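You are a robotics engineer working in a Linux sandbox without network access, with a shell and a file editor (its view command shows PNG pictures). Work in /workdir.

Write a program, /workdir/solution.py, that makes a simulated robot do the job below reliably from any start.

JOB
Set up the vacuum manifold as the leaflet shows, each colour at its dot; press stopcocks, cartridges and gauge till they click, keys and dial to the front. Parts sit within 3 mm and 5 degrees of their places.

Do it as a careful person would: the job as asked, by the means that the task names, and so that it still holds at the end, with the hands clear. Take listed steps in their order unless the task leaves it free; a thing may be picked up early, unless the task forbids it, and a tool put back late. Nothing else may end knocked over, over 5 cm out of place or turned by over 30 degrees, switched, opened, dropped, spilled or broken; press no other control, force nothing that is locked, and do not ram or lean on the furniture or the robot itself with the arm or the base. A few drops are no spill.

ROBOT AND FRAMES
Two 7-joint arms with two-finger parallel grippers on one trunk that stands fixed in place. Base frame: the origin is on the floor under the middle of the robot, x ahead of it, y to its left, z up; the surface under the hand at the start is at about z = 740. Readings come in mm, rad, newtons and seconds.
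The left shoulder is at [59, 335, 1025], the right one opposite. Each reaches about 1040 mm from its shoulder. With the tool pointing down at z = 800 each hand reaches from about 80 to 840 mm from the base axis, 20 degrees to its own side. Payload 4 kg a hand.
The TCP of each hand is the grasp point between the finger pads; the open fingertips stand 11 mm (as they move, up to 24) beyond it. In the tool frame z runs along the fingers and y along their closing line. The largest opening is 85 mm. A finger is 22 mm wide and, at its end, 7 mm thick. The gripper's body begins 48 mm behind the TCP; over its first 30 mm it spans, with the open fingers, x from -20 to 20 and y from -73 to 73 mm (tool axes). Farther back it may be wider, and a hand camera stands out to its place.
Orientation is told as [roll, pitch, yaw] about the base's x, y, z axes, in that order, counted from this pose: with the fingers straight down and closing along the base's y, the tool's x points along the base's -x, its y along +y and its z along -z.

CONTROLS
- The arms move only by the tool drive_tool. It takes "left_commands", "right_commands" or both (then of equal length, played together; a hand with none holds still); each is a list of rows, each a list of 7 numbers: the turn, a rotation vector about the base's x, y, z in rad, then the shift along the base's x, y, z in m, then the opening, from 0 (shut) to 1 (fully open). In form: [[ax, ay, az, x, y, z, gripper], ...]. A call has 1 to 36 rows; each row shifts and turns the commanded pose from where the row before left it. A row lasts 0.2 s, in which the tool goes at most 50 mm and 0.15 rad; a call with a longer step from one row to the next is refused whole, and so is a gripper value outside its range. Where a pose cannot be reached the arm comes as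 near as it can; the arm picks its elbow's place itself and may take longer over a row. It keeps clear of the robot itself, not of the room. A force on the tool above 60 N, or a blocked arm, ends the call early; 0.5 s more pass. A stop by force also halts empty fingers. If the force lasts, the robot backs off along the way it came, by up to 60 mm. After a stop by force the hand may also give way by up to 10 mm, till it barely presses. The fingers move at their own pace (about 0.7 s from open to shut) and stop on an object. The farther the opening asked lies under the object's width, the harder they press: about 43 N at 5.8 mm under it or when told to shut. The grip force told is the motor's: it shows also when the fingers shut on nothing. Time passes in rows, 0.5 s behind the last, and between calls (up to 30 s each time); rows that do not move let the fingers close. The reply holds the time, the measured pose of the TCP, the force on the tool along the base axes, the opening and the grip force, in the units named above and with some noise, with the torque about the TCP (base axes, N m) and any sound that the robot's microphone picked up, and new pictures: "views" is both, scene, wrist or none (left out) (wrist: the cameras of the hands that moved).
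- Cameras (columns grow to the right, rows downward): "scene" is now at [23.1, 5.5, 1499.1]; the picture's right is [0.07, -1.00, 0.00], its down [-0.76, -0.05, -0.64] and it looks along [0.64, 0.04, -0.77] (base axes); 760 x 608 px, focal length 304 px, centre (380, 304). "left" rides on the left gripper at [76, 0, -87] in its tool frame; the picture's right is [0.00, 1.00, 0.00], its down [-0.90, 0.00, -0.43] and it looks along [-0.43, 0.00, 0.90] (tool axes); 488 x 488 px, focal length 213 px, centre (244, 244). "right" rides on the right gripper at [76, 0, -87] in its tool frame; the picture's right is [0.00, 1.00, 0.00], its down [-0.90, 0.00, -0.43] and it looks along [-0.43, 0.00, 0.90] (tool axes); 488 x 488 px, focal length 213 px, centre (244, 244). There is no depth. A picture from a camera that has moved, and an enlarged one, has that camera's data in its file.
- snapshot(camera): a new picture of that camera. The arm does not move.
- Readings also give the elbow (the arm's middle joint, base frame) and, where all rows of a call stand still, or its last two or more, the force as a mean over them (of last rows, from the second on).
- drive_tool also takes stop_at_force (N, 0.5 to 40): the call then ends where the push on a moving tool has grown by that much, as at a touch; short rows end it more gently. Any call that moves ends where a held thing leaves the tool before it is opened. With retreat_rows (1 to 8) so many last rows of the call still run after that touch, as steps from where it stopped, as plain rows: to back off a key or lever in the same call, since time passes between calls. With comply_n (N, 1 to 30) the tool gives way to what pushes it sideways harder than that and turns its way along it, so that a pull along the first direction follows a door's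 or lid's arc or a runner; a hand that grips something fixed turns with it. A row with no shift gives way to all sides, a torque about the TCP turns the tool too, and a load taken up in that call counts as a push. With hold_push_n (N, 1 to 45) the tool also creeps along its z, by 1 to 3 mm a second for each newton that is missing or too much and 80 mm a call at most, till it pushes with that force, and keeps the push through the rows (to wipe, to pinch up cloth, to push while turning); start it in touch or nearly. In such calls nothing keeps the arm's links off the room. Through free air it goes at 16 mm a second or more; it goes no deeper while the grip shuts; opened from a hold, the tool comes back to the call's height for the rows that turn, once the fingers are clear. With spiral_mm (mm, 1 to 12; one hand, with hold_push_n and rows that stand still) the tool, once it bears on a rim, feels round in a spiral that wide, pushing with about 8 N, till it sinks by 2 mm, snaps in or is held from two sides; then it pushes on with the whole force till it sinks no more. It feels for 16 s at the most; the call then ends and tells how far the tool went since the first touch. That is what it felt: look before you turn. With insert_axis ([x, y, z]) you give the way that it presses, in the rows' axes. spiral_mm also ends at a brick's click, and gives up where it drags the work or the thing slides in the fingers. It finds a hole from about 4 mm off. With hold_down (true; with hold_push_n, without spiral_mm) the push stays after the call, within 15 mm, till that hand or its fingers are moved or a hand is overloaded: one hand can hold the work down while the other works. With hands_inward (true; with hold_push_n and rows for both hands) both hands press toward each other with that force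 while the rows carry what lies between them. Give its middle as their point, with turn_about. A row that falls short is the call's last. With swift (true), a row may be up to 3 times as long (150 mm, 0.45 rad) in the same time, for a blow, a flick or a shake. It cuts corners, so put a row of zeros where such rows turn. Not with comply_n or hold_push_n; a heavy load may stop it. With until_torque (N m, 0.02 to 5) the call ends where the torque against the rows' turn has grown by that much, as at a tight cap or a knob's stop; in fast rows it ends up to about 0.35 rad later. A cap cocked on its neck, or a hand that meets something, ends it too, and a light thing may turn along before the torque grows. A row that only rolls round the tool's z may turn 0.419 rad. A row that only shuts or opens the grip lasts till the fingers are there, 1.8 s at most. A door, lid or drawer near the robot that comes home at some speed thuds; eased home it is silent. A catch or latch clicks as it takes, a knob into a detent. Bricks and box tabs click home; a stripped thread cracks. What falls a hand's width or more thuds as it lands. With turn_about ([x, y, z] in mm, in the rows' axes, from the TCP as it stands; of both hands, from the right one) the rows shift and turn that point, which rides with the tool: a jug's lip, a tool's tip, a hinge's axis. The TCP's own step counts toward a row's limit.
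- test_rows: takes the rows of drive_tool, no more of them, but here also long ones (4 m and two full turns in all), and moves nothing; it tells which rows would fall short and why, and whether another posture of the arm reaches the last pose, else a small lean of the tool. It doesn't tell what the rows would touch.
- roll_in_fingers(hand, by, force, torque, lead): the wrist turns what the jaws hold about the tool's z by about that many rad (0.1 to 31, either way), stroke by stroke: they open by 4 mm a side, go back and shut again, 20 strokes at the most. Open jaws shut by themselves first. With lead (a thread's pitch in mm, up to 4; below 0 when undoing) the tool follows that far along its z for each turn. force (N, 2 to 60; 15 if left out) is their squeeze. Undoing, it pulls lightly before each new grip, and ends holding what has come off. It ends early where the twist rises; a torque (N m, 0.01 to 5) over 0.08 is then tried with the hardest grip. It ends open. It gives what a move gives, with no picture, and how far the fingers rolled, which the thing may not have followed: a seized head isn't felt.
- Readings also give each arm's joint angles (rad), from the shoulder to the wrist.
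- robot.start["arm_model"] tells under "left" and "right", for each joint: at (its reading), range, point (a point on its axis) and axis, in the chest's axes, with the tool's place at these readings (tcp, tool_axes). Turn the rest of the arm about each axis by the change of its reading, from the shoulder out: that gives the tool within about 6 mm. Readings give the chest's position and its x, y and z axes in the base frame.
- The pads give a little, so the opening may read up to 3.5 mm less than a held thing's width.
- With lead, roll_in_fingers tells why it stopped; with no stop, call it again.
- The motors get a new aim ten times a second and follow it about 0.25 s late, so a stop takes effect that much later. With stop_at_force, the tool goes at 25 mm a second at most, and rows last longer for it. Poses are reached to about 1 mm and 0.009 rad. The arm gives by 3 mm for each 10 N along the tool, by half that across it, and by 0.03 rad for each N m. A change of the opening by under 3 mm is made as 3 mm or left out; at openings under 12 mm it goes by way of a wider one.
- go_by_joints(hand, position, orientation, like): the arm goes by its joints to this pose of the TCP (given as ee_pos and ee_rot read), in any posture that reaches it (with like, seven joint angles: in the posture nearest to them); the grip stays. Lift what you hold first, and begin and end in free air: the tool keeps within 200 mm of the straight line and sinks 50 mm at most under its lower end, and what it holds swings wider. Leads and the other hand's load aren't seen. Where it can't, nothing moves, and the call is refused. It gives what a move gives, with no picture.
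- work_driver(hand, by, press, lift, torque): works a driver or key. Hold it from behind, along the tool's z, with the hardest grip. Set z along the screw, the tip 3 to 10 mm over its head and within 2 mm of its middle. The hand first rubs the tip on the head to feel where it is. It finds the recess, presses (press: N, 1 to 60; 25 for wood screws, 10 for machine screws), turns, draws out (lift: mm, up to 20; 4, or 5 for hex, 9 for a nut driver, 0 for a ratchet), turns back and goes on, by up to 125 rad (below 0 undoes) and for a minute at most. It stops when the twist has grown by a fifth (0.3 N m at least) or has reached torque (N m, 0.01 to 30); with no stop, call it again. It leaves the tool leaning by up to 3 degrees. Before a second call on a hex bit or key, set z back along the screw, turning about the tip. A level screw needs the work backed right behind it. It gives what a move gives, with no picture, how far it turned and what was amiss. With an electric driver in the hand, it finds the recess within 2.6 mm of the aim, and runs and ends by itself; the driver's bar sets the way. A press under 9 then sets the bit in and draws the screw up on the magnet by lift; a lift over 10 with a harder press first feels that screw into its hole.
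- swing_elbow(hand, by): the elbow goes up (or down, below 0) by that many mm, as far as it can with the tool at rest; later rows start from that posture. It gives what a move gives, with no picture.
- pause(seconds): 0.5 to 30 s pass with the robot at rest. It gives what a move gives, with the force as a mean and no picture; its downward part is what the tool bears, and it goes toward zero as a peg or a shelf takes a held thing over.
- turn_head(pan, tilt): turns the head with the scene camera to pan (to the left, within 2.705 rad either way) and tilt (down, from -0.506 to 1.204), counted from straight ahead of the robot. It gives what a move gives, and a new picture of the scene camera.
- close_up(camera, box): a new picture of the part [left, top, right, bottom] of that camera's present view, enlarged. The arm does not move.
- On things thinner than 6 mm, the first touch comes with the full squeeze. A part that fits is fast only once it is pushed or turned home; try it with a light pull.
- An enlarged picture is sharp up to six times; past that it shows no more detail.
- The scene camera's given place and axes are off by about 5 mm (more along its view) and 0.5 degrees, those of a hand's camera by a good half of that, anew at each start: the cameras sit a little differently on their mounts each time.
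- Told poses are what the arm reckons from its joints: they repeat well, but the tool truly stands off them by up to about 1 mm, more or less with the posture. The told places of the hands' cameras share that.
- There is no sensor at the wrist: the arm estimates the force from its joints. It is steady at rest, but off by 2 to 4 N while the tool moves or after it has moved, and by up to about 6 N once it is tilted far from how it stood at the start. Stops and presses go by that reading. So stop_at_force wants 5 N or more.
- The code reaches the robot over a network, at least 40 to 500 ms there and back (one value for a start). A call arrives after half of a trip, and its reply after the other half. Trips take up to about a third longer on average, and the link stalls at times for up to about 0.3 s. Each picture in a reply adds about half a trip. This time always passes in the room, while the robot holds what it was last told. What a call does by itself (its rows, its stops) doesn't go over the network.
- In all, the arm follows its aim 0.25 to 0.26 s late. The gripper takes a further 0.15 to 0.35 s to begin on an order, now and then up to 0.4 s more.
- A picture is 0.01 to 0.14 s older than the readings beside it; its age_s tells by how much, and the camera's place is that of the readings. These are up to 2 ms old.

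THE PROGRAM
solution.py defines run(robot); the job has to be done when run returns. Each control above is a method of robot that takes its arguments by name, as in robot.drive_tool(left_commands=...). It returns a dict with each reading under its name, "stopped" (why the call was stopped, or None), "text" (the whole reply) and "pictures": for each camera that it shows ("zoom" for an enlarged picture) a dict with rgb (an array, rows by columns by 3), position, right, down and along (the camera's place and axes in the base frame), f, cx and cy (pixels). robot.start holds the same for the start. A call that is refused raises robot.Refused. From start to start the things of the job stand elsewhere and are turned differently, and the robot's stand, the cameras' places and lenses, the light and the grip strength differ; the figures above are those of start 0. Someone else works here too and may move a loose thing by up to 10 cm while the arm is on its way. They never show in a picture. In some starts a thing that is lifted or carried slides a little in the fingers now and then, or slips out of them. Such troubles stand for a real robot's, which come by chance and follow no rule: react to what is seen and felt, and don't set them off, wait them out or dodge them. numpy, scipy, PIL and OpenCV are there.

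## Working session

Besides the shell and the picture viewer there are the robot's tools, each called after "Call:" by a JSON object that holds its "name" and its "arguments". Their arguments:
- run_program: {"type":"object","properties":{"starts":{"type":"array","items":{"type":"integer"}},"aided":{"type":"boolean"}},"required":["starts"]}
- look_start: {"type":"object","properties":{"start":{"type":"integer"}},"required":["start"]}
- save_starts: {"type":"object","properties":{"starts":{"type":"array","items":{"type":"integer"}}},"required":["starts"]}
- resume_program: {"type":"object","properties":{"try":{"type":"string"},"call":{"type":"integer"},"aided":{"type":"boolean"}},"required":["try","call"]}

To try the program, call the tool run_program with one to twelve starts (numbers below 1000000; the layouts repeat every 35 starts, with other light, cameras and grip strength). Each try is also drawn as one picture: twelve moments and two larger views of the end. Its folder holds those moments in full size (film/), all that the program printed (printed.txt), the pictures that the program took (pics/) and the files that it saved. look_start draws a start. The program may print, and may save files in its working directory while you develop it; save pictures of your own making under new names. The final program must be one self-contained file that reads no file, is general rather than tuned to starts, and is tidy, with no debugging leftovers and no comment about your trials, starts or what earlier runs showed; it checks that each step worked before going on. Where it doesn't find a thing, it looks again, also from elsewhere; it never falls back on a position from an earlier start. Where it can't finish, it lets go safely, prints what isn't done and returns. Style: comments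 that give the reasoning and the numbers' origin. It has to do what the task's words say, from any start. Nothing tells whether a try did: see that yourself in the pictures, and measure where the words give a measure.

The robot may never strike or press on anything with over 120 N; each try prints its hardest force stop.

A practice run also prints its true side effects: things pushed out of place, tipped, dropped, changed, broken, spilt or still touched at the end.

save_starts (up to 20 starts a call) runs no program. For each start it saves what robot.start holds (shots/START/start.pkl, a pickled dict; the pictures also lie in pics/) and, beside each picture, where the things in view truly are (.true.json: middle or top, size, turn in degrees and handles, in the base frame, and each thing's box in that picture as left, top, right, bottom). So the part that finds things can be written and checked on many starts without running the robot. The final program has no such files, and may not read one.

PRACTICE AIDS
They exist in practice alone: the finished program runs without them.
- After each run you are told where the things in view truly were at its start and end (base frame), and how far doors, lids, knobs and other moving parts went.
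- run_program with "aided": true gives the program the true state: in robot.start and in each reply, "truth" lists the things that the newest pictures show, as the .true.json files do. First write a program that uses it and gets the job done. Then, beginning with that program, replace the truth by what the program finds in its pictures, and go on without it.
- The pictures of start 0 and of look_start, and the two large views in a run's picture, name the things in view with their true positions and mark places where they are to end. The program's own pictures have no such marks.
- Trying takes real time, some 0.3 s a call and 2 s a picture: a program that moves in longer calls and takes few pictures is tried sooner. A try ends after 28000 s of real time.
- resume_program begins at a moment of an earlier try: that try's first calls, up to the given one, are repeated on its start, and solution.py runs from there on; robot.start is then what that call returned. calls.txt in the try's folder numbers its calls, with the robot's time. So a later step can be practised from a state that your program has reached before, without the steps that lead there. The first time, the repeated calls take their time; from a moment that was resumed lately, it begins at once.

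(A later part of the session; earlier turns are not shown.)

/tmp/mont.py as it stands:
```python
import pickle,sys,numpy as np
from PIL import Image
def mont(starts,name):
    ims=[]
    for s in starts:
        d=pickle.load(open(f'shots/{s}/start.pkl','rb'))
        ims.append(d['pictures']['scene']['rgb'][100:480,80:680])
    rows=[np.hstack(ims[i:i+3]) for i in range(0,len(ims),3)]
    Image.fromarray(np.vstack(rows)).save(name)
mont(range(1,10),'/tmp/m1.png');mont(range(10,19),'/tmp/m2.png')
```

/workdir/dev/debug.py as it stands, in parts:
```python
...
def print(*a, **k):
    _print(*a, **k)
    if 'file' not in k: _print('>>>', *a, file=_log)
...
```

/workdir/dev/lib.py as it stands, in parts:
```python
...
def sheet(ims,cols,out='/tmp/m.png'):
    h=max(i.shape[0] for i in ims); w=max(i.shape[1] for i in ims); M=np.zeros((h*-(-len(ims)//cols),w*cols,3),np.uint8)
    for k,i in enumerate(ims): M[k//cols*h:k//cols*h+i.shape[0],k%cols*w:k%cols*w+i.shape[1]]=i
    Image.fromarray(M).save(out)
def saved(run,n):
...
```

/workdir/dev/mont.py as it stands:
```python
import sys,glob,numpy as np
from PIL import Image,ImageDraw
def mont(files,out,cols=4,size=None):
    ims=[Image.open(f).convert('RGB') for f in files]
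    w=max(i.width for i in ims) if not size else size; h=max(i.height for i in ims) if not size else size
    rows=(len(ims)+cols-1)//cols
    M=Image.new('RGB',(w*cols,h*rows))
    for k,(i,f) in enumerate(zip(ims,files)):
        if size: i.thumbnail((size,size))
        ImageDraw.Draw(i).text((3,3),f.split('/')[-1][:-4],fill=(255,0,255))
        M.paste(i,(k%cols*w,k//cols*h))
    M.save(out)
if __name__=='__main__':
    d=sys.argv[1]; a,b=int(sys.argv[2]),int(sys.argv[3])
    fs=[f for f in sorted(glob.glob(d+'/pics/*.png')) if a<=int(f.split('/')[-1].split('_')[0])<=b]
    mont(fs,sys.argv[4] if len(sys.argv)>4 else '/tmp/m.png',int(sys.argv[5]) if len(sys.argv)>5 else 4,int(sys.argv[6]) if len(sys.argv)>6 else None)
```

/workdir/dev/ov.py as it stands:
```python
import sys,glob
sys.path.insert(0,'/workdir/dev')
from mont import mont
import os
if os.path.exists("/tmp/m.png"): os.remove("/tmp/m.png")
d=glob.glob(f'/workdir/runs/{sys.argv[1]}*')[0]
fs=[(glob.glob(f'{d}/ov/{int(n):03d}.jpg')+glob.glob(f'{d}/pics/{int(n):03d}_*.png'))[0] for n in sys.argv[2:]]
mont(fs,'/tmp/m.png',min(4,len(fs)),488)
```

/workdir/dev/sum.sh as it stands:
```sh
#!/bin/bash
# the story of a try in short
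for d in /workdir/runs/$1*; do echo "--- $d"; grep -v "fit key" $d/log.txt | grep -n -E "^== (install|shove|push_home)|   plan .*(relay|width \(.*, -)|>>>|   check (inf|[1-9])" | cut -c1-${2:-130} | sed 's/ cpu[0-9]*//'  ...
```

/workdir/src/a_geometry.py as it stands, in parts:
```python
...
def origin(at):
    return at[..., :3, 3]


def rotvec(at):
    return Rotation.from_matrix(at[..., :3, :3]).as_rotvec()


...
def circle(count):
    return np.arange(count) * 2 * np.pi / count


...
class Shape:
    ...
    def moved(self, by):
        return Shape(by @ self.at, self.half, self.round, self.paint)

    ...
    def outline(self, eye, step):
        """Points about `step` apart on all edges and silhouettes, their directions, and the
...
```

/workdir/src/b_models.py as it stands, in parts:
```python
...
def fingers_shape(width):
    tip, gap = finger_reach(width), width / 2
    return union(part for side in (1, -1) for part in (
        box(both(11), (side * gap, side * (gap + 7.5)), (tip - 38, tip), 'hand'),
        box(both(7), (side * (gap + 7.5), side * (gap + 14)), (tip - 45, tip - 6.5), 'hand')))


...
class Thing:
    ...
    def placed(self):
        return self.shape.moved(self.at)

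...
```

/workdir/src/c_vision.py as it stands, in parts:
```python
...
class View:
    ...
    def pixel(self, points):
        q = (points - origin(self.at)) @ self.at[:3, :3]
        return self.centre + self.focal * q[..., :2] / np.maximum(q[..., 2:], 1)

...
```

Call:
{"name": "run_program", "arguments": {"starts": [1], "aided": true}}

```text
start 1: the program ran to its end; ended at 1811 s after 901 calls; force stops 0; side effects: none; picture: runs/035_start1/film.png
truly, at the start (base frame, mm): manifold base middle [438.0, 102.0, 759.0], turned 2.0 degrees; red catch vial middle [709.0, 159.0, 766.0], turned -130.0 degrees; yellow catch vial middle [755.0, 98.0, 766.0], turned -12.0 degrees; green catch vial middle [580.0, 246.0, 766.0], turned -110.0 degrees; blue catch vial middle [562.0, -40.0, 766.0], turned 173.0 degrees; black catch vial middle [624.0, 112.0, 766.0], turned 109.0 degrees; glass chamber middle [529.0, 348.0, 775.0], turned -170.0 degrees; manifold top plate middle [528.0, 532.0, 754.0], turned -159.0 degrees; red luer stopcock middle [458.0, -134.0, 765.0], turned -112.0 degrees; red silica cartridge middle [649.0, -266.0, 780.0], turned -92.0 degrees; yellow luer stopcock middle [427.0, -212.0, 765.0], turned -112.0 degrees; yellow silica cartridge middle [653.0, -182.0, 780.0], turned -92.0 degrees; green luer stopcock middle [474.0, -95.0, 765.0], turned -112.0 degrees; green silica cartridge middle [655.0, -140.0, 780.0], turned -92.0 degrees; blue luer stopcock middle [411.0, -251.0, 765.0], turned -112.0 degrees; blue silica cartridge middle [656.0, -98.0, 780.0], turned -92.0 degrees
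truly, at the end (base frame, mm): manifold base middle [438.0, 102.0, 759.0], turned 2.0 degrees; glass chamber middle [429.0, 102.0, 789.0], turned -178.0 degrees; manifold top plate middle [416.0, 102.0, 836.0], turned 2.0 degrees; red luer stopcock middle [329.0, 95.0, 859.0], turned 1.0 degrees; red silica cartridge middle [330.0, 100.0, 899.0], turned -74.0 degrees; yellow luer stopcock middle [363.0, 96.0, 858.0], turned 2.0 degrees; yellow silica cartridge middle [479.0, -299.0, 771.0], turned 13.0 degrees; green luer stopcock middle [397.0, 97.0, 857.0], turned 1.0 degrees; green silica cartridge middle [653.0, -144.0, 780.0], turned -90.0 degrees; blue luer stopcock middle [431.0, 98.0, 856.0], turned 1.0 degrees; blue silica cartridge middle [653.0, -102.0, 780.0], turned -90.0 degrees; black luer stopcock middle [465.0, 98.0, 855.0], turned 1.0 degrees; black silica cartridge middle [466.0, 104.0, 896.0], turned 152.0 degrees; vacuum gauge middle [507.0, 105.0, 872.0], turned 2.0 degrees; stopcock block middle [442.0, -185.0, 748.0], turned -112.0 degrees; cartridge block middle [653.0, -185.0, 748.0], turned -90.0 degrees
drops ['yellow stopcock', 'gauge', 'yellow cartridge', 'red vial']
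DROPPED the red vial
DROPPED the yellow stopcock
DROPPED the gauge
DROPPED the yellow cartridge
the place of the yellow cartridge keeps moving
the yellow cartridge does not go in
the yellow cartridge does not go in
the yellow cartridge does not meet the rim of its place
the yellow cartridge does not meet the rim of its place
the yellow cartridge does not meet the rim of its place
the yellow cartridge does not meet the rim of its place
the yellow cartridge does not meet the rim of its place
the yellow cartridge does not meet the rim of its place
the yellow cartridge does not meet the rim of its place
the yellow cartridge does not meet the rim of its place
the yellow cartridge does not meet the rim of its place
gave up on the yellow cartridge
the yellow cartridge does not meet the rim of its place
not done: yellow cartridge, green cartridge, blue cartridge
```

```bash
cd /workdir; dev/sum.sh 035; grep -n "fit plate" runs/035_start1/log.txt | sed 's/.*\(^[0-9]*\):.*q\([0-9.]*\).* at \(\[[^]]*\]\).*err/\1 \2 \3/' | awk '{print}' | cut -c1-120 | awk 'NR%4==0' | head -40
```

```text
--- /workdir/runs/035_start1
 1 104:== install red vial
 1 124:>>> drops ['yellow stopcock', 'gauge', 'yellow cartridge', 'red vial']
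 1 129:>>> DROPPED the red vial
 1 642:== install yellow stopcock
 1 664:>>> DROPPED the yellow stopcock
 2 699:   plan left cost 11.2 width (13.6, 21) spot (30, 0, -4.8) lean 45 relay [ 464. -136.  748.] tilt 0
 1 718:   plan left cost 8.4 width (13.6, 21) spot (30, 0, -4.8) lean 45 relay [ 464. -136.  748.] tilt 0
 1 863:== install blue stopcock
 2 866:   plan right cost 9.7 width (13.6, 21) spot (0, 0, 25.8) lean 38 relay [ 463. -133.  748.] tilt 0
 1 883:   plan right cost 6.8 width (13.6, 21) spot (0, 0, 25.8) lean 38 relay [ 463. -133.  748.] tilt 0
 1 964:== install gauge
 1 987:>>> DROPPED the gauge
 1 1150:== install gauge
 1 1153:== shove gauge
 2 1213:   plan right cost 9.6 width (44, 52) spot (43.6, 0, -4.5) lean 52 relay [ 403. -290.  747.] tilt 0
 1 1235:   plan right cost 6.6 width (44, 52) spot (43.6, 0, -4.5) lean 52 relay [ 403. -290.  747.] tilt 0
 1 1446:== install yellow cartridge
 1 1474:>>> DROPPED the yellow cartridge
 1 1506:   plan left cost 9.7 width (15, 27) spot (36, 0, -5.5) lean 37 relay [ 652. -266.  748.] tilt 0
 1 1514:   plan left cost 9.8 width (15, 27) spot (36, 0, -5.5) lean 37 relay [ 652. -266.  748.] tilt 0
 1 1529:   plan left cost 6.4 width (15, 27) spot (36, 0, -5.5) lean 37 relay [ 652. -266.  748.] tilt 0
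 1 1588:>>> the place of the yellow cartridge keeps moving
 1 1590:   plan left cost 6.5 width (15, 27) spot (36, 0, -5.5) lean 37 relay [ 650. -266.  748.] tilt 0
 1 1631:>>> the yellow cartridge does not go in
 1 1633:   plan left cost 6.3 width (15, 27) spot (36, 0, -5.5) lean 37 relay [ 651. -266.  748.] tilt 0
 1 1714:>>> the yellow cartridge does not go in
 1 1785:>>> the yellow cartridge does not meet the rim of its place
 1 1787:   plan right cost 4.9 width (15, 27) spot (0, 0, 15) lean 30 relay [ 652. -269.  748.] tilt 0
 1 1834:>>> the yellow cartridge does not meet the rim of its place
 1 1836:   plan right cost 4.9 width (15, 27) spot (0, 0, 15) lean 30 relay [ 651. -268.  748.] tilt 0
 1 1882:>>> the yellow cartridge does not meet the rim of its place
 1 1884:   plan right cost 4.9 width (15, 27) spot (0, 0, 15) lean 30 relay [ 651. -268.  748.] tilt 0
 1 1929:>>> the yellow cartridge does not meet the rim of its place
 1 1931:   plan right cost 4.9 width (15, 27) spot (0, 0, 15) lean 30 relay [ 651. -268.  748.] tilt 0
 1 1978:>>> the yellow cartridge does not meet the rim of its place
 1 1980:   plan right cost 4.9 width (15, 27) spot (0, 0, 15) lean 30 relay [ 651. -268.  748.] tilt 0
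 1 2027:>>> the yellow cartridge does not meet the rim of its place
 1 2029:   plan right cost 4.9 width (15, 27) spot (0, 0, 15) lean 30 relay [ 651. -268.  748.] tilt 0
 1 2075:>>> the yellow cartridge does not meet the rim of its place
 1 2077:   plan right cost 4.9 width (15, 27) spot (0, 0, 15) lean 30 relay [ 651. -268.  748.] tilt 0
 1 2125:>>> the yellow cartridge does not meet the rim of its place
 1 2127:   plan right cost 4.9 width (15, 27) spot (0, 0, 15) lean 30 relay [ 651. -268.  748.] tilt 0
 1 2172:>>> the yellow cartridge does not meet the rim of its place
 1 2173:>>> gave up on the yellow cartridge
 1 2218:>>> the yellow cartridge does not meet the rim of its place
 1 2228:>>> not done: yellow cartridge, green cartridge, blue cartridge
486 0.91 [526.8 531.7 740. ] [-1.2 -0.3  0. ] yaw 1 tilt 0/0
513 0.97 [427.9 109.3 828.1] [0.8 1.3 0.1] yaw 0 tilt 0/0
633 0.76 [428.  104.5 819. ] [-0.   2.5  0. ] yaw 0 tilt 0/0
756 0.75 [428.1 104.8 819. ] [0.1 2.8 0. ] yaw 0 tilt 0/0
1282 0.85 [427.6 104.1 819. ] [-0.4  2.1  0. ] yaw 0 tilt 0/0
1395 0.79 [427.8 101.7 819. ] [-0.2  0.7  0. ] yaw 0 tilt 0/0
1438 0.68 [428.5 101.7 819. ] [0.5 0.7 0. ] yaw 0 tilt 0/0
1658 0.81 [428.2 102.5 819. ] [0.2 1.5 0. ] yaw 0 tilt 0/0
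2000 0.74 [428.4 101.9 819. ] [0.4 0.9 0. ] yaw 0 tilt 0/0
2082 0.65 [429.1 103.6 819. ] [0.1 2.6 0. ] yaw 0 tilt 0/0
2123 0.84 [428.2 100.4 819. ] [-0.8 -0.6  0. ] yaw 0 tilt 0/0
2405 0.86 [429.4 102.6 819. ] [1.4 0.6 0. ] yaw 0 tilt 0/0
2435 0.67 [413.8 104.9 819. ] [-2.2  2.9 -3. ] yaw 0 tilt 0/1
2454 0.65 [414.  105.1 819. ] [-2.   3.1 -3. ] yaw -0 tilt 0/1
2471 0.69 [417.  104.9 819. ] [ 1.   2.9 -3. ] yaw -1 tilt 0/1
```

```bash
cd /workdir; grep -v "fit key" runs/035_start1/log.txt | sed -n '1527,1632p' | grep -v "   rim\|^== " | cut -c1-205 | sed 's/ w [0-9.]* 4[0-9.]*//; s/drive //'
```

```text
635 t1330 l 3 [ 0.  0. 12.] at [601.6, -27.8, 781.6] F [1.1, 0.7, -1.0]
   plan left cost 6.4 width (15, 27) spot (36, 0, -5.5) lean 37 relay [ 652. -266.  748.] tilt 0
636 t1337 l 31 [  48.1 -217.5   39.9] at [650.2, -245.8, 821.7] F [0.6, -1.6, 0.5] q [0.583, 1.115, -0.225, 0.953, -0.201, 0.513, 0.654]
637 close_up {'camera': 'left', 'box': [166, 196, 328, 358]}
   fit rack q0.37 d [-2.8 -0.8  0. ] [0.  0.  0.3] at [ 652.2 -182.4  740. ] -91.9 
   search rack 21 0.04 [ 657.1 -188.6  740. ]
638 t1341 l 14 [ 54.9 164.2  26.1] at [704.8, -81.8, 846.9] F [0.7, -1.5, -1.3] q [0.225, 1.018, -0.396, 1.145, -0.197, 0.536, 0.922]
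639 t1342 l swing 1 [0 0 0] at [705.2, -81.6, 847.4] F [0.3, -0.8, -0.3]
640 snapshot {'camera': 'left'}
   fit rack q0.70 d [-2.7 -0.1  0. ] [ 0.  0. -0.] at [ 652.4 -181.7  740. ] -92.2 
   search rack 121 0.38 [ 655.1 -181.6  740. ]
   fit rack q0.69 d [-2.6 -0.1  0. ] [ 0.   0.  -4.5] at [ 652.4 -181.7  740. ] -92.2 
641 t1347 l 14 [ -58.2 -163.7  -25.9] at [647.3, -245.8, 821.5] F [-0.5, -1.2, -0.2] q [0.625, 1.1, -0.119, 0.976, -0.379, 0.511, 0.761]
642 close_up {'camera': 'left', 'box': [166, 196, 328, 358]}
   fit rack q0.52 d [-0.7  0.7  0. ] [0.  0.  0.8] at [ 651.7 -181.   740. ] -91.5 
   search rack 21 0.04 [ 653.4 -187.7  740. ]
643 t1348 l 1 [-0.1  1.1  0. ] at [646.6, -244.2, 820.8] F [1.4, -0.6, -0.6]
644 t1350 l 1 [ 0.6 -0.5  0.7] at [647.2, -244.8, 821.9] F [0.0, -0.9, -1.0]
645 t1353 l 14 [  0.    0.  -27.5] at [648.2, -245.1, 804.1] F [-1.0, -1.4, 0.7] q [0.628, 1.122, -0.119, 0.986, -0.377, 0.473, 0.754] stopped in row 14 (left hand): the force on the tool
646 t1354 l 2 [0.  0.  5.3] at [646.8, -245.4, 809.1] F [-1.0, -1.8, 0.2]
647 close_up {'camera': 'left', 'box': [166, 196, 328, 358]}
   fit rack q0.40 d [ 1.2 -0.1  0. ] [ 0.   0.  -0.4] at [ 652.9 -181.1  740. ] -91.9 
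   search rack 21 0.04 [ 653.7 -187.   740. ]
648 t1359 l 14 [ 54.9 164.4  38.7] at [703.1, -79.8, 847.4] F [-0.1, -2.1, -0.6] q [0.272, 0.991, -0.286, 1.166, -0.367, 0.538, 1.011]
649 snapshot {'camera': 'left'}
   fit rack q0.70 d [ 1. -1.  0.] [ 0.   0.  -0.5] at [ 652.7 -182.   740. ] -91.9 
   search rack 121 0.42 [ 656.7 -182.   740. ]
   fit rack q0.69 d [-4.  0.  0.] [ 0.   0.  -6.5] at [ 652.7 -182.   740. ] -91.9 
650 t1363 l 15 [ -65.2 -171.   -26.9] at [637.8, -251.3, 821.1] F [0.1, -2.5, -1.4] q [0.649, 1.087, -0.108, 1.0, -0.363, 0.489, 0.724]
651 close_up {'camera': 'left', 'box': [166, 196, 328, 358]}
   fit rack q0.43 d [-1.1  0.1  0. ] [0.  0.  0.4] at [ 651.6 -181.9  740. ] -91.6 
   search rack 21 0.03 [ 659.7 -180.   740. ]
652 t1368 l 15 [ 64.9 169.3  26.7] at [702.3, -82.1, 847.1] F [-1.3, -2.9, -0.2] q [0.269, 0.997, -0.298, 1.161, -0.353, 0.541, 1.018]
653 snapshot {'camera': 'left'}
   fit rack q0.67 d [-0.3  0.3  0. ] [ 0.   0.  -0.2] at [ 652.4 -181.6  740. ] -92.1 
   search rack 121 0.41 [ 655.7 -182.   740. ]
   fit rack q0.66 d [-3.3  0.3  0. ] [ 0.   0.  -4.7] at [ 652.4 -181.6  740. ] -92.1 
654 t1372 l 14 [ -64.9 -168.3  -26.6] at [637.6, -250.3, 821.2] F [-0.6, 0.2, -0.5] q [0.641, 1.087, -0.119, 1.002, -0.365, 0.49, 0.737]
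655 close_up {'camera': 'left', 'box': [166, 196, 328, 358]}
   fit rack q0.38 d [-0.  -0.5  0. ] [0.  0.  0.5] at [ 652.3 -182.2  740. ] -91.6 
   search rack 21 0.03 [ 658.4 -179.6  740. ]
656 t1376 l 14 [ 64.8 168.7  26.6] at [701.8, -81.3, 847.4] F [0.2, -0.3, -1.5] q [0.271, 0.993, -0.295, 1.162, -0.353, 0.539, 1.012]
657 snapshot {'camera': 'left'}
   fit rack q0.66 d [-0.  -0.5  0. ] [0.  0.  0.2] at [ 652.3 -182.1  740. ] -91.9 
   search rack 121 0.41 [ 655.4 -181.6  740. ]
   fit rack q0.66 d [-3.  -0.5  0. ] [ 0.   0.  -5.8] at [ 652.3 -182.1  740. ] -91.9 
658 t1381 l 15 [ -64.2 -169.7  -26.9] at [638.4, -251.0, 821.1] F [-1.3, -0.4, 0.1] q [0.634, 1.091, -0.133, 1.005, -0.358, 0.478, 0.735]
659 close_up {'camera': 'left', 'box': [166, 196, 328, 358]}
   fit rack q0.38 d [-2.   0.4  0. ] [0.  0.  1.7] at [ 650.3 -181.7  740. ] -90.2 
   search rack 21 0.03 [ 654.3 -184.1  740. ]
660 t1385 l 14 [ 63.9 168.9  26.7] at [702.5, -82.1, 847.6] F [-1.5, -2.5, 0.3] q [0.272, 0.993, -0.288, 1.169, -0.382, 0.531, 1.035]
661 snapshot {'camera': 'left'}
   fit rack q0.67 d [0.2 0.3 0. ] [0.  0.  0.1] at [ 652.5 -181.8  740. ] -91.8 
   search rack 121 0.42 [ 655.3 -181.1  740. ]
   fit rack q0.67 d [-2.8 -0.7  0. ] [ 0.   0.  -4.5] at [ 652.5 -181.8  740. ] -91.9 
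>>> the place of the yellow cartridge keeps moving
   plan left cost 6.5 width (15, 27) spot (36, 0, -5.5) lean 37 relay [ 650. -266.  748.] tilt 0
662 t1390 l 14 [ -55.  -163.4  -27.1] at [647.4, -245.7, 820.2] F [-1.5, -1.6, -0.7] q [0.625, 1.1, -0.127, 0.979, -0.344, 0.501, 0.728]
663 close_up {'camera': 'left', 'box': [166, 196, 328, 358]}
   fit rack q0.45 d [-0.2 -0.3  0. ] [ 0.   0.  -0.1] at [ 652.3 -182.1  740. ] -92.0 
   search rack 21 0.04 [ 654.5 -187.8  740. ]
664 t1395 l 14 [ 55.1 163.9  27.6] at [702.5, -81.6, 848.3] F [-0.2, -1.5, -1.9] q [0.279, 0.991, -0.274, 1.161, -0.384, 0.546, 1.028]
665 snapshot {'camera': 'left'}
   fit rack q0.69 d [-0.2  0.1  0. ] [ 0.   0.  -0.2] at [ 652.3 -181.7  740. ] -92.0 
   search rack 121 0.44 [ 656.5 -181.8  740. ]
   fit rack q0.69 d [-4.2  0.1  0. ] [ 0.   0.  -6.2] at [ 652.3 -181.7  740. ] -92.0 
666 t1399 l 14 [ -55.4 -163.8  -27.8] at [647.0, -245.3, 821.1] F [0.9, -0.8, -0.2] q [0.62, 1.096, -0.134, 0.99, -0.349, 0.49, 0.742]
667 close_up {'camera': 'left', 'box': [167, 196, 329, 358]}
   fit rack q0.52 d [-0.2  0.3  0. ] [0.  0.  0.7] at [ 652.  -181.5  740. ] -91.4 
   search rack 21 0.04 [ 651.3 -187.7  740. ]
668 t1401 l 1 [0.6 0.1 0. ] at [648.2, -245.0, 821.0] F [0.1, -1.1, 0.1]
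669 t1402 l 1 [-0.6 -0.2  0.1] at [646.7, -245.2, 821.1] F [-0.2, -1.6, 0.9]
670 t1405 l 14 [  0.    0.  -27.7] at [648.2, -245.6, 804.0] F [-0.6, -1.2, 0.9] q [0.621, 1.122, -0.136, 0.986, -0.351, 0.466, 0.731] stopped in row 14 (left hand): the force on the tool
671 t1407 l 2 [0.  0.  4.4] at [647.0, -245.9, 807.3] F [-0.7, -2.1, 0.6]
672 close_up {'camera': 'left', 'box': [167, 196, 329, 358]}
   fit rack q0.49 d [ 2.8 -0.3  0. ] [ 0.   0.  -1.4] at [ 654.8 -181.8  740. ] -92.7 
   search rack 21 0.04 [ 653.  -187.5  740. ]
   fit yellow cartridge q0.73 d [ 0.8  0.9 -0. ] [-0.2 -0.1  0. ] at [ 655.1 -262.7  758.4] -61.1 | err [-0.9  1.5 -1.6] yaw 0 tilt 0/2
   fit yellow cartridge q0.79 d [ 0.7  1.1 -0. ] [-0.1 -0.   0. ] at [ 655.  -262.6  758.4] -61.1 | err [-1.   1.6 -1.6] yaw 0 tilt 0/2
   fit yellow cartridge q0.80 d [ 2.  -1.7 -0. ] [-2.7 -1.3  0. ] at [ 656.3 -265.4  758.4] -61.1 | err [-0.4  0.2 -1.6] yaw 0 tilt 3/2
673 t1409 l 1 [-3.8 -3.   0.2] at [642.7, -248.8, 807.7] F [-0.2, -1.1, 0.5]
674 t1412 l 13 [  0.    0.  -22.2] at [644.2, -248.9, 804.1] F [-0.7, -1.5, 1.1] q [0.621, 1.129, -0.147, 0.969, -0.337, 0.494, 0.749] stopped in row 8 (left hand): the force on the tool 
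675 t1412 l 1 [0. 0. 3.] at [643.4, -249.0, 807.4] F [-0.6, -1.9, -0.4]
676 t1413 l 1 [-0.2 -1.4  0.1] at [642.3, -250.1, 806.8] F [-0.5, -1.8, -0.8]
677 t1414 l 1 [ 0.9 -0.3  0.7] at [643.7, -251.1, 806.6] F [0.7, -1.7, 0.0]
678 t1415 l 1 [-0.5  0.7  0.9] at [643.9, -249.6, 808.2] F [0.2, -1.2, 0.9]
679 t1418 l 13 [  0.    0.  -22.7] at [644.0, -250.5, 803.6] F [0.0, -0.3, 1.2] q [0.613, 1.127, -0.164, 0.984, -0.337, 0.464, 0.763] stopped in row 9 (left hand): the force on the tool c
680 t1422 l 18 [  0.  -0. -12.] at [646.6, -252.4, 803.2] F [1.1, -0.4, 7.9] q [0.607, 1.133, -0.176, 0.988, -0.337, 0.443, 0.768]
681 t1424 l 2 [ 0.   0.  11.6] at [644.2, -249.5, 803.0] F [0.1, -0.7, 0.8]
682 t1425 l 4 [ 0.  0. 12.] at [643.5, -249.6, 815.3] F [0.6, -1.0, -0.5]
>>> the yellow cartridge does not go in
```

```bash
cd /workdir; python3 dev/ov.py 035 637 640 672 634; grep -v "fit key" runs/035_start1/log.txt | sed -n '1700,1790p' | grep -v "   rim\|^== \|search" | cut -c1-185 | sed 's/ w [0-9.]* 4[0-9.]*//; s/drive //; s/ q \[[^]]*\]//' | tail -58
```

```text
716 t1503 r 2 [ 0.  0. 10.] at [386.8, 94.4, 909.6] F [1.3, -1.7, 1.5]
717 t1520 r 1 [0. 0. 0.] at [387.8, 92.5, 909.2] F [1.5, 0.7, 6.9] the right tool went since the first touch: [1.0, -1.7, -0.2]
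718 t1521 r 1 [0.  0.  4.6] at [387.7, 92.0, 909.5] F [2.0, 2.5, 0.6]
719 t1523 r 10 [  0.    0.  -16.7] at [387.9, 92.0, 909.7] F [2.2, 2.5, 0.8] stopped in row 6 (right hand): the force on the tool changed by as much as was asked; the 
720 t1524 r 4 [ 0.  0. 12.] at [388.5, 90.4, 921.1] F [0.5, 0.8, -3.1]
>>> the yellow cartridge does not go in
   plan right cost 0.9 width (15, 27) spot (0, 0, 15) lean 30 direct
721 t1527 r 7 [-2.8 10.1 38.2] at [385.5, 100.4, 959.3] F [0.2, 1.7, -1.4]
722 close_up {'camera': 'right', 'box': [135, 150, 371, 386]}
   fit plate q0.31 d [-2.4  2.1  0. ] [ 0.   0.  -0.6] at [427.  104.7 819. ] 1.4 | err [11.   2.7 -3. ] yaw -1 tilt 0/1
723 t1530 r 8 [ 43.9 -47.8  13.7] at [428.7, 52.1, 973.1] F [0.6, 0.1, 0.1]
724 snapshot {'camera': 'right'}
   fit plate q0.27 d [-1.   2.4  0. ] [ 0.   0.  -0.9] at [428.3 105.  819. ] 1.2 | err [12.3  3.  -3. ] yaw -1 tilt 0/1
   fit plate q0.73 d [-0.5 -0.1  0. ] [0.  0.  0.9] at [416.9 104.5 819. ] 1.4 | err [ 0.9  2.5 -3. ] yaw -1 tilt 0/1
725 t1533 r 7 [-55.5  50.7 -13.8] at [374.0, 102.6, 959.6] F [0.8, -0.3, -1.3]
726 close_up {'camera': 'right', 'box': [135, 150, 371, 386]}
   fit plate q0.67 d [-3.   0.4  0. ] [0.  0.  0.6] at [413.8 104.9 819. ] 2.0 | err [-2.2  2.9 -3. ] yaw 0 tilt 0/1
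   fit plate q0.70 d [0.2 1.2 0. ] [0.  0.  0.2] at [415.  104.6 819. ] 1.7 | err [-1.   2.6 -3. ] yaw -0 tilt 0/1
727 t1535 r 1 [-2.6  0.2  0. ] at [371.0, 103.3, 958.7] F [1.7, 0.4, -0.4]
728 t1540 r 20 [  0.    0.  -58.9] at [370.9, 103.3, 908.4] F [1.6, 0.8, 1.5] stopped in row 20 (right hand): the f
729 t1541 r 2 [0.  0.  7.4] at [370.9, 103.2, 915.9] F [1.6, 0.0, -2.2]
730 close_up {'camera': 'right', 'box': [157, 194, 349, 386]}
   fit plate q0.54 d [-2.   1.4  0. ] [0.  0.  0.9] at [413. 106. 819.] 2.6 | err [-3.  4. -3.] yaw 1 tilt 0/1
   fit plate q0.51 d [-0.5 -1.3  0. ] [ 0.   0.  -0.5] at [412.5 106.3 819. ] 2.7 | err [-3.5  4.3 -3. ] yaw 1 tilt 0/1
   fit yellow cartridge q0.04 d [0.1 0.1 0. ] [0. 0. 0.] at [360.3 109.  874.1] -178.4 | err [ 1.4 -1.  -0.9] yaw 0 tilt 0/0
   fit yellow cartridge q0.33 d [-4.8  3.4  0. ] [-0.1 -0.1 -0. ] at [355.4 112.4 874.1] -178.4 | err [-3.7  2.4 -0.9] yaw 0 tilt 0/0
   fit yellow cartridge q0.48 d [0.2 0.9 0. ] [-2.9 -5.3 -0. ] at [360.4 109.9 874.1] -178.3 | err [-1.4  1.4 -1. ] yaw 0 tilt 6/0
731 t1544 r 7 [ -1.  -10.7  41.5] at [370.1, 93.0, 957.5] F [1.3, -0.1, 0.0]
732 close_up {'camera': 'right', 'box': [139, 158, 367, 386]}
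   fit plate q0.65 d [ 1.  -0.9  0. ] [ 0.   0.  -0.8] at [414.  105.1 819. ] 1.8 | err [-2.   3.1 -3. ] yaw -0 tilt 0/1
   fit plate q0.68 d [-1.1  1.3  0. ] [0.  0.  0.9] at [413.9 105.3 819. ] 2.0 | err [-2.1  3.3 -3. ] yaw 0 tilt 0/1
733 t1546 r 1 [ 0.6 -0.8  0. ] at [371.2, 91.5, 957.1] F [1.7, 0.4, 0.3]
734 t1547 r 1 [-0.5  0.7  0.4] at [370.3, 93.0, 957.5] F [1.8, 0.2, -0.2]
735 t1551 r 20 [  0.    0.  -57.7] at [370.3, 92.5, 915.8] F [1.2, 0.4, 0.8] stopped in row 15 (right hand): the 
736 t1552 r 2 [0. 0. 4.] at [370.0, 92.5, 919.4] F [2.0, 0.5, -0.8]
737 close_up {'camera': 'right', 'box': [163, 196, 343, 376]}
   fit plate q0.37 d [0.1 0.  0. ] [ 0.   0.  -0.2] at [414.  105.4 819. ] 1.8 | err [-2.   3.4 -3. ] yaw -0 tilt 0/1
738 t1555 r 9 [ 43.9 -37.2  53.6] at [414.1, 54.6, 973.6] F [0.8, 1.4, -0.8]
739 snapshot {'camera': 'right'}
   fit plate q0.72 d [ 3.  -0.9  0. ] [ 0.   0.  -0.1] at [416.9 104.4 819. ] 1.9 | err [ 0.9  2.4 -3. ] yaw -0 tilt 0/1
   fit plate q0.69 d [0.  0.6 0. ] [0.  0.  0.8] at [417.  104.9 819. ] 1.3 | err [ 1.   2.9 -3. ] yaw -1 tilt 0/1
740 t1559 r 8 [-40.8  47.8 -14.3] at [373.1, 102.5, 959.3] F [2.7, 0.3, -0.5]
741 close_up {'camera': 'right', 'box': [140, 149, 367, 376]}
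   fit plate q0.64 d [-3.2  0.5  0. ] [ 0.   0.  -0.2] at [413.8 104.8 819. ] 1.8 | err [-2.2  2.8 -3. ] yaw -0 tilt 0/1
   fit plate q0.67 d [-2.2 -0.2  0. ] [0.  0.  0.1] at [413.7 105.1 819. ] 2.0 | err [-2.3  3.1 -3. ] yaw 0 tilt 0/1
742 t1560 r 1 [-3.   0.5  0. ] at [370.5, 103.8, 959.0] F [1.5, 0.0, -0.7]
743 t1561 r 1 [-0.4 -0.8  0.3] at [369.9, 102.5, 959.6] F [1.5, -0.4, -0.4]
744 t1566 r 19 [  0.    0.  -55.8] at [369.6, 102.5, 908.5] F [1.2, 1.3, 1.4] stopped in row 19 (right hand): the
745 t1568 r 3 [ 0.   0.  11.3] at [369.3, 102.4, 919.9] F [2.1, -0.2, -0.1]
746 close_up {'camera': 'right', 'box': [160, 191, 345, 376]}
   fit plate q0.45 d [-1.1  1.4  0. ] [0.  0.  0.8] at [412.7 106.5 819. ] 2.8 | err [-3.3  4.5 -3. ] yaw 1 tilt 0/1
   fit yellow cartridge q0.07 d [-0.4 -0.1 -0. ] [-0.  -0.1 -0. ] at [358.4 108.1 874.1] -178.0 | err [ 1.2 -1.  -4.9] yaw 0 tilt 0/1
   fit yellow cartridge q0.12 d [-0.4  1.1  0. ] [-0. -0. -0.] at [358.4 109.3 874.1] -178.0 | err [ 1.3  0.2 -4.9] yaw 0 tilt 0/1
   fit yellow cartridge q0.12 d [-0.4  0.7  0. ] [-1.8 -3.4 -0. ] at [358.3 108.9 874.1] -177.9 | err [-0.6  0.8 -5. ] yaw 0 tilt 4/1
>>> the yellow cartridge does not meet the rim of its place
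   plan right cost 4.9 width (15, 27) spot (0, 0, 15) lean 30 relay [ 652. -269.  748.] tilt 0
747 t1576 r 33 [ 287.1 -356.  -103.6] at [656.9, -253.4, 816.0] F [2.4, 2.7, -0.6]
748 close_up {'camera': 'right', 'box': [145, 180, 341, 376]}
```

View /tmp/m.png

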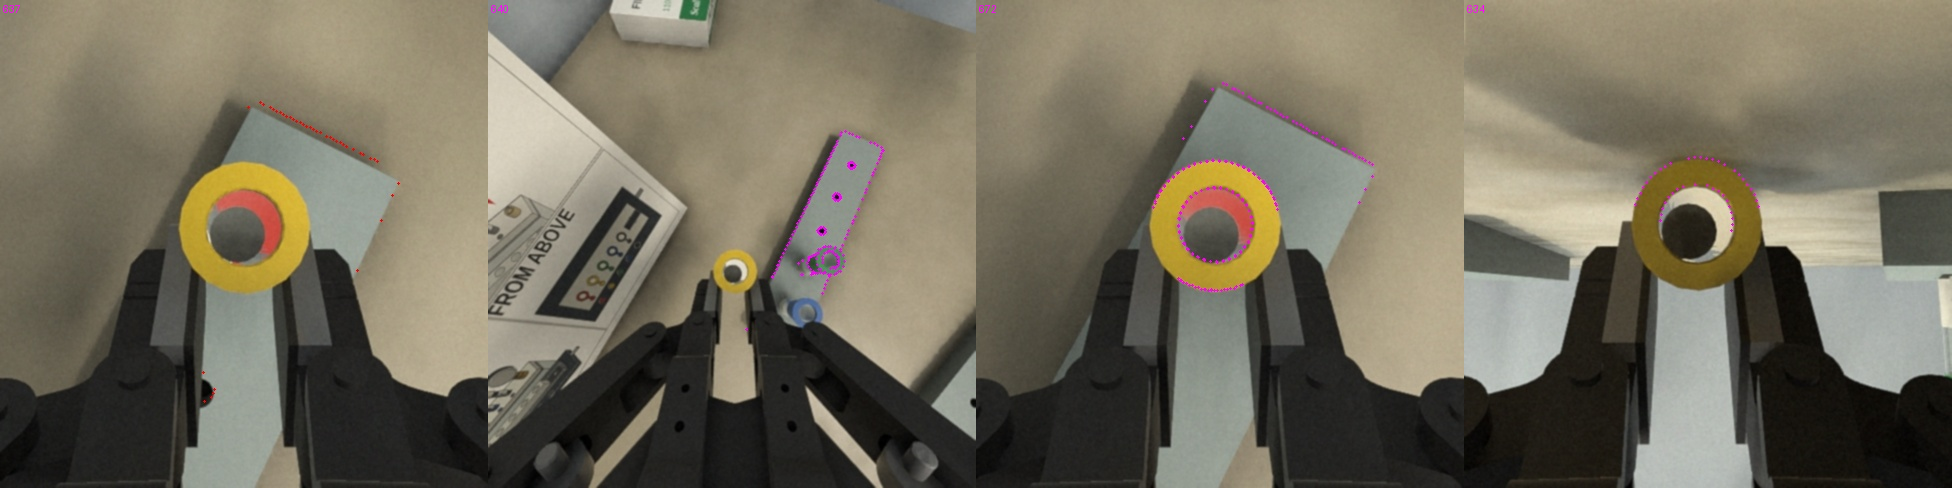

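```bash
cd /workdir; grep -v "fit key" runs/035_start1/log.txt | sed -n '1633,1708p' | grep -v "^== \|search" | cut -c1-190 | sed 's/drive //; s/ q \[[^]]*\]//'; python3 dev/ov.py 035 $(ls runs/035_start1/ov | grep jpg | sed 's/.jpg//' | awk '$1>690 && $1<716' | tail -4)
```

```text
   plan left cost 6.3 width (15, 27) spot (36, 0, -5.5) lean 37 relay [ 651. -266.  748.] tilt 0
683 t1427 l 5 [4.6 3.2 4.3] at [647.8, -246.7, 819.2] F [-0.5, -1.8, -0.9] w 15.2 47.1
684 close_up {'camera': 'left', 'box': [165, 197, 327, 359]}
   fit rack q0.44 d [-2.8 -2.5  0. ] [0.  0.  2.3] at [ 652.  -184.2  740. ] -90.4 
685 t1431 l 14 [ 57.  164.9  28.6] at [704.9, -81.7, 847.8] F [0.5, -0.5, 0.3] w 15.2 47.3
686 snapshot {'camera': 'left'}
   fit rack q0.68 d [-2.8 -2.3  0. ] [0.  0.  1.9] at [ 652.  -184.1  740. ] -90.8 
   fit rack q0.68 d [0.2 0.7 0. ] [ 0.   0.  -1.1] at [ 652.  -184.1  740. ] -90.8 
687 t1436 l 14 [ -57.5 -167.2  -28.2] at [647.6, -248.6, 819.7] F [-0.7, -0.3, -0.2] w 15.2 46.9
688 close_up {'camera': 'left', 'box': [165, 197, 327, 359]}
   fit rack q0.52 d [-1.  -0.3  0. ] [0.  0.  1.2] at [ 651.  -184.4  740. ] -89.7 
   rim [ 647.8 -249.3  804.5]
689 t1438 l 1 [ 0.2 -0.7  0. ] at [647.9, -249.4, 819.6] F [-0.3, -1.1, 0.9] w 15.2 46.6
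690 t1441 l 14 [  0.    0.  -27.1] at [648.5, -250.0, 803.8] F [2.7, 0.1, 0.3] w 15.2 47.1 stopped in row 14 (left hand): the force
   rim [ 643.  -252.1  803.8]
691 t1442 l 2 [0. 0. 4.] at [647.8, -250.0, 807.9] F [0.9, 0.0, -0.6] w 15.2 47.1
692 close_up {'camera': 'left', 'box': [165, 197, 327, 359]}
   fit rack q0.49 d [ 0.2 -0.2  0. ] [0. 0. 0.] at [ 651.1 -184.6  740. ] -89.6 
   fit yellow cartridge q0.92 d [ 0.5 -0.7 -0. ] [ 0.3  0.2 -0. ] at [ 656.7 -267.3  759.7] -59.5 | err [-1.1  0.8 -0.3] yaw 0 tilt 0/1
   fit yellow cartridge q0.92 d [ 0.7 -1.  -0. ] [ 0.  0. -0.] at [ 656.9 -267.6  759.7] -59.5 | err [-1.1  0.6 -0.3] yaw 0 tilt 0/1
   fit yellow cartridge q0.92 d [ 0.   0.2 -0. ] [ 1.1  0.6 -0. ] at [ 656.2 -266.4  759.7] -59.5 | err [-1.4  1.2 -0.3] yaw 0 tilt 1/1
   rim [ 642.6 -251.3  803.7]
693 t1444 l 1 [-5.2 -1.3 -1.2] at [642.7, -251.0, 806.5] F [-0.1, -0.9, 0.2] w 15.2 46.6
694 t1447 l 12 [  0.    0.  -21.8] at [642.7, -251.1, 796.1] F [0.2, -0.8, 0.8] w 15.2 46.1 stopped in row 12 (left hand): the force on the tool changed by as much as was asked; the co
695 t1448 l 1 [0. 0. 0.] at [642.7, -251.1, 795.9] F [1.5, -1.2, 0.6] w 27.2 0.1
696 t1450 l 5 [ 0.   0.  55.4] at [642.3, -250.9, 851.2] F [0.2, -0.5, -0.7] w 27.2 0.1
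   plan right cost 1.4 width (15, 27) spot (0, 0, 15) lean 30 direct
697 t1458 l 33 [-262.3  810.9  148.8] at [380.6, 559.9, 1002.0] F [0.5, -0.5, -0.3] w 27.2 0.0
698 t1463 r 23 [ 231.2   61.8 -121.3] at [651.6, -268.8, 879.3] F [1.3, 1.1, -0.5] w 27.6 0.0
699 snapshot {'camera': 'right'}
   fit yellow cartridge q0.84 d [ 1.8 -0.2  0. ] [0.  0.  0.2] at [ 653.5 -268.7  748.5] -59.4 | err [ 0.5  0.3 -0.5] yaw 0 tilt 0/0
   plan right cost 1.4 width (15, 27) spot (0, 0, 15) lean 30 direct
700 t1471 r 33 [  1.8  12.3 -30.1] at [653.9, -256.1, 849.9] F [-0.3, 0.0, -0.9] w 27.6 0.1
701 close_up {'camera': 'right', 'box': [161, 136, 323, 298]}
   fit yellow cartridge q0.72 d [-1.8  0.7  0. ] [0.  0.  0.1] at [ 651.6 -268.   748.5] -59.3 | err [-1.4  1.  -0.5] yaw 0 tilt 0/0
   fit yellow cartridge q0.72 d [ 1.2 -0.3  0. ] [0.  0.  0.1] at [ 651.6 -268.   748.5] -59.3 | err [-1.4  1.  -0.5] yaw 0 tilt 0/0
702 t1473 r 1 [-2.4  0.3 -0.7] at [651.1, -255.9, 850.0] F [0.8, 0.5, -0.8] w 27.6 0.1
703 t1476 r 12 [  0.    0.  -59.8] at [651.3, -255.4, 789.1] F [0.7, 0.8, -0.1] w 27.6 0.2
704 t1478 r 1 [0. 0. 0.] at [651.3, -255.9, 789.9] F [0.3, 1.6, -0.2] w 15.6 46.7
705 close_up {'camera': 'right', 'box': [162, 228, 324, 390]}
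   fit yellow cartridge q0.37 d [-0.5 -2.5  0. ] [ 0. -0.  0.] at [ 651.  -270.5  748.5] -59.3 | err [-1.  -1.5 -0.5] yaw 0 tilt 0/0
706 t1479 r 3 [ 0.  0. 12.] at [651.5, -255.6, 801.4] F [2.0, 0.4, -1.0] w 15.6 46.7
   plan right cost 0.9 width (15, 27) spot (0, 0, 15) lean 30 direct
707 t1486 r 31 [-267.3  355.9  157.9] at [383.8, 99.9, 959.1] F [0.6, -0.3, -0.3] w 15.6 47.0
708 close_up {'camera': 'right', 'box': [134, 149, 372, 387]}
   fit plate q0.89 d [1.7 0.4 0. ] [ 0.  0. -0.] at [429.5 102.9 819. ] 2.1 | err [1.5 0.9 0. ] yaw 0 tilt 0/0
   rim [385.9 100.8 911.4]
709 t1488 r 1 [2.1 0.9 0. ] at [385.4, 101.0, 959.4] F [0.7, -0.9, -0.4] w 15.6 46.3
710 t1492 r 20 [  0.   0. -60.] at [385.6, 101.2, 911.8] F [0.2, 0.1, 1.1] w 15.6 47.1 stopped in row 17 (right hand): the force o
   rim [386.1  95.3 911.8]
711 t1493 r 2 [0. 0. 4.] at [385.2, 101.1, 915.5] F [0.6, 0.6, -0.1] w 15.6 46.6
712 close_up {'camera': 'right', 'box': [158, 195, 349, 386]}
   fit plate q0.86 d [-0.1 -0.3  0. ] [ 0.   0.  -0.1] at [429.4 102.6 819. ] 2.0 | err [1.4 0.6 0. ] yaw 0 tilt 0/0
   fit yellow cartridge q0.15 d [-0.1  1.   0. ] [-0.  -0.1 -0. ] at [374.7 107.7 873.6] -177.8 | err [ 1.4 -0.3 -0.4] yaw 0 tilt 0/1
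   fit yellow cartridge q0.31 d [-4.8  3.1  0. ] [-0.1 -0.1 -0. ] at [369.9 109.7 873.6] -177.8 | err [-3.3  1.8 -0.4] yaw 0 tilt 1/1
   fit yellow cartridge q0.44 d [ 1.3 -0.   0. ] [-3.5 -6.7 -0. ] at [376.1 106.6 873.6] -177.6 | err [-0.8  0.6 -0.7] yaw 0 tilt 8/1
   rim [385.9  95.  911.8]
713 t1495 r 1 [ 0.7 -6.1 -0.7] at [385.6, 95.3, 914.8] F [2.4, 0.6, -0.4] w 15.6 46.8
714 t1497 r 13 [  0.   0. -22.] at [386.8, 94.0, 911.4] F [1.6, 0.6, -1.5] w 15.6 46.8 stopped in row 8 (right hand): the force on
715 t1502 r 18 [  0.   0. -12.] at [387.1, 94.3, 909.4] F [-0.4, -4.7, 15.8] w 15.6 46.4
```

View /tmp/m.png

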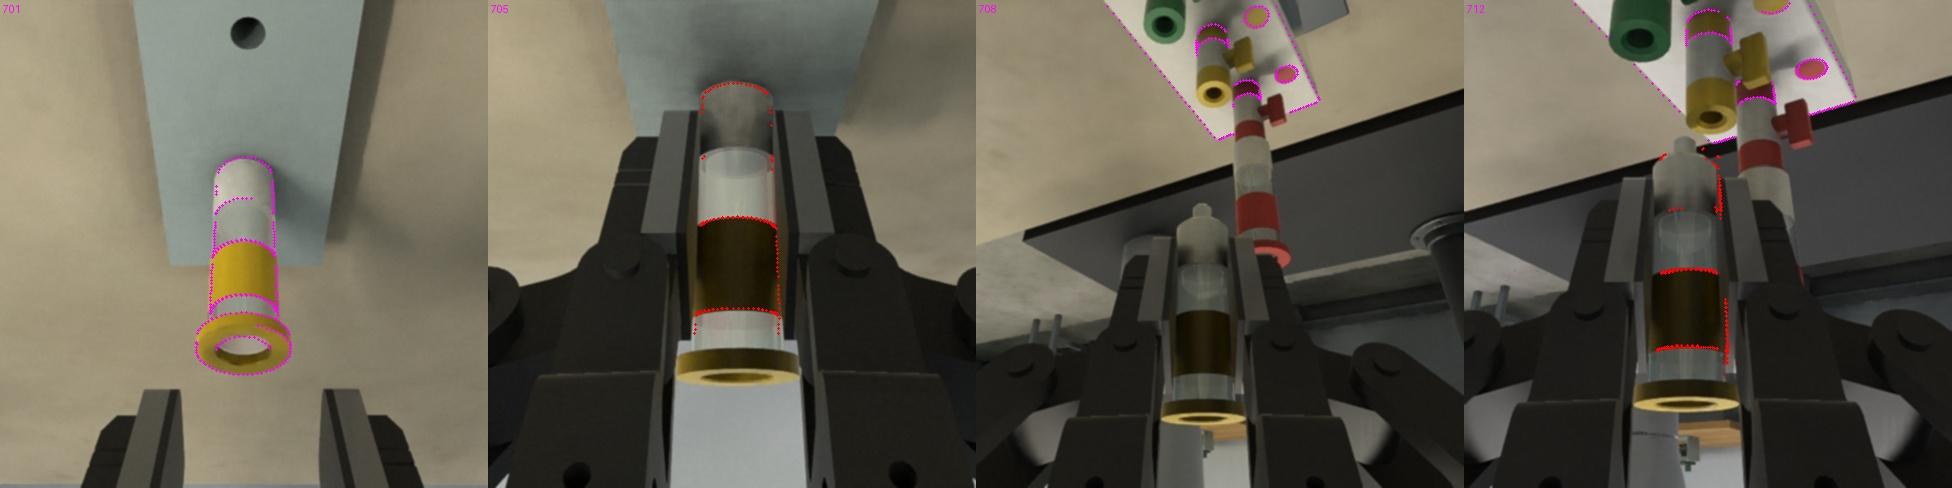

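```bash
cd /workdir; cat > /tmp/t.py <<'E'
import sys,time; sys.path.insert(0,'/workdir/dev')
from lib import *
ims=[]
for n in (705,712):
    v,room=saved('035',n); im=cv2.resize(np.clip(v.rgb,0,255).astype(np.uint8),None,fx=1.6,fy=1.6,interpolation=cv2.INTER_CUBIC)
    for name,col in (('yellow cartridge',(255,0,255)),('yellow stopcock',(0,255,255)),('red cartridge',(0,255,0))):
        P,_,_=room.by[name].placed.outline(origin(v.at),1.0)
        for p in v.pixel(P): cv2.circle(im,tuple(np.round((p+.5)*1.6-.5).astype(int).tolist()),1,col,-1)
    P,_,_=fingers_shape(15.6).moved(room.tools[1]).outline(origin(v.at),1.5)
    for p in v.pixel(P): cv2.circle(im,tuple(np.round((p+.5)*1.6-.5).astype(int).tolist()),1,(255,255,255),-1)
    ims.append(im); print(room.tools[1].round(2), origin(v.camera.mount), np.degrees(rotvec(v.camera.mount)))
sheet(ims,2)
E
python3 /tmp/t.py; cat dev/presses.py
```

```text
[[  -0.01    1.      0.01  651.3 ]
 [   0.86    0.01   -0.5  -255.9 ]
 [  -0.5    -0.     -0.86  789.9 ]
 [   0.      0.      0.      1.  ]] [-2.04 -0.05  1.57] [-0.32  0.38 -0.18]
[[  0.77  -0.47  -0.44 385.2 ]
 [ -0.4   -0.88   0.23 101.1 ]
 [ -0.5   -0.    -0.87 915.5 ]
 [  0.     0.     0.     1.  ]] [-2.04 -0.05  1.57] [-0.32  0.38 -0.18]
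"each insertion in brief: depth reached after each phase, measured from the hand's height at the last sight"
import sys,re,glob,numpy as np
for d in sorted(glob.glob(f'/workdir/runs/{sys.argv[1]}*')):
    out=None
    for l in open(d+'/log.txt'):
        if l.startswith('== install'): name=l.split(' cpu')[0][11:]
        if m:=re.match(r'   plan (\w).*width \((.*?),.*lean (\d+) (\w)',l): how=f'{m[1]} w{m[2]} {m[3]}° {m[4]}'
        if l.startswith(('== enter','== push_home')) and re.search(sys.argv[2],name):
            if out: print(out)
            out=f'{d[14:]} {n} {name} {how if "enter" in l else "PUSH"}:'; z0=None; last=None; tag=''
        elif out and l.startswith(('== wiggle','== press')): out+=' '+l[3]; 
        elif out and l.startswith(('==','>>>')): print(out, l[4:].strip() if l[0]=='>' else ''); out=None
        if m:=re.match(r'(\d+) t\d+ . drive (\d+) \[(.*?)\] at \[(.*?)\] F \[(.*?)\]',l):
            n=m[1]; p=np.array(m[4].split(','),float); v=np.array(m[3].split(),float); F=np.array(m[5].split(','),float)
            if out:
                if z0 is None and v[2]<-10: z0=prev; out+=f' {p[2]-z0[2]:.1f}({np.hypot(*(p-z0)[:2]):.1f})'
                elif 'first touch' in l: out+=' S'+re.search(r'touch: (\[.*?\])',l)[1].replace(' ','')
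                elif z0 is not None and int(m[2])==18: out+=f'{p[2]-z0[2]:.1f}'
                if 'heard' in l and z0 is not None: out+=f' {l.split("heard: ")[1][:4].upper()}@{p[2]-z0[2]:.1f}/{F[2]:.0f}N'
            prev=p
```

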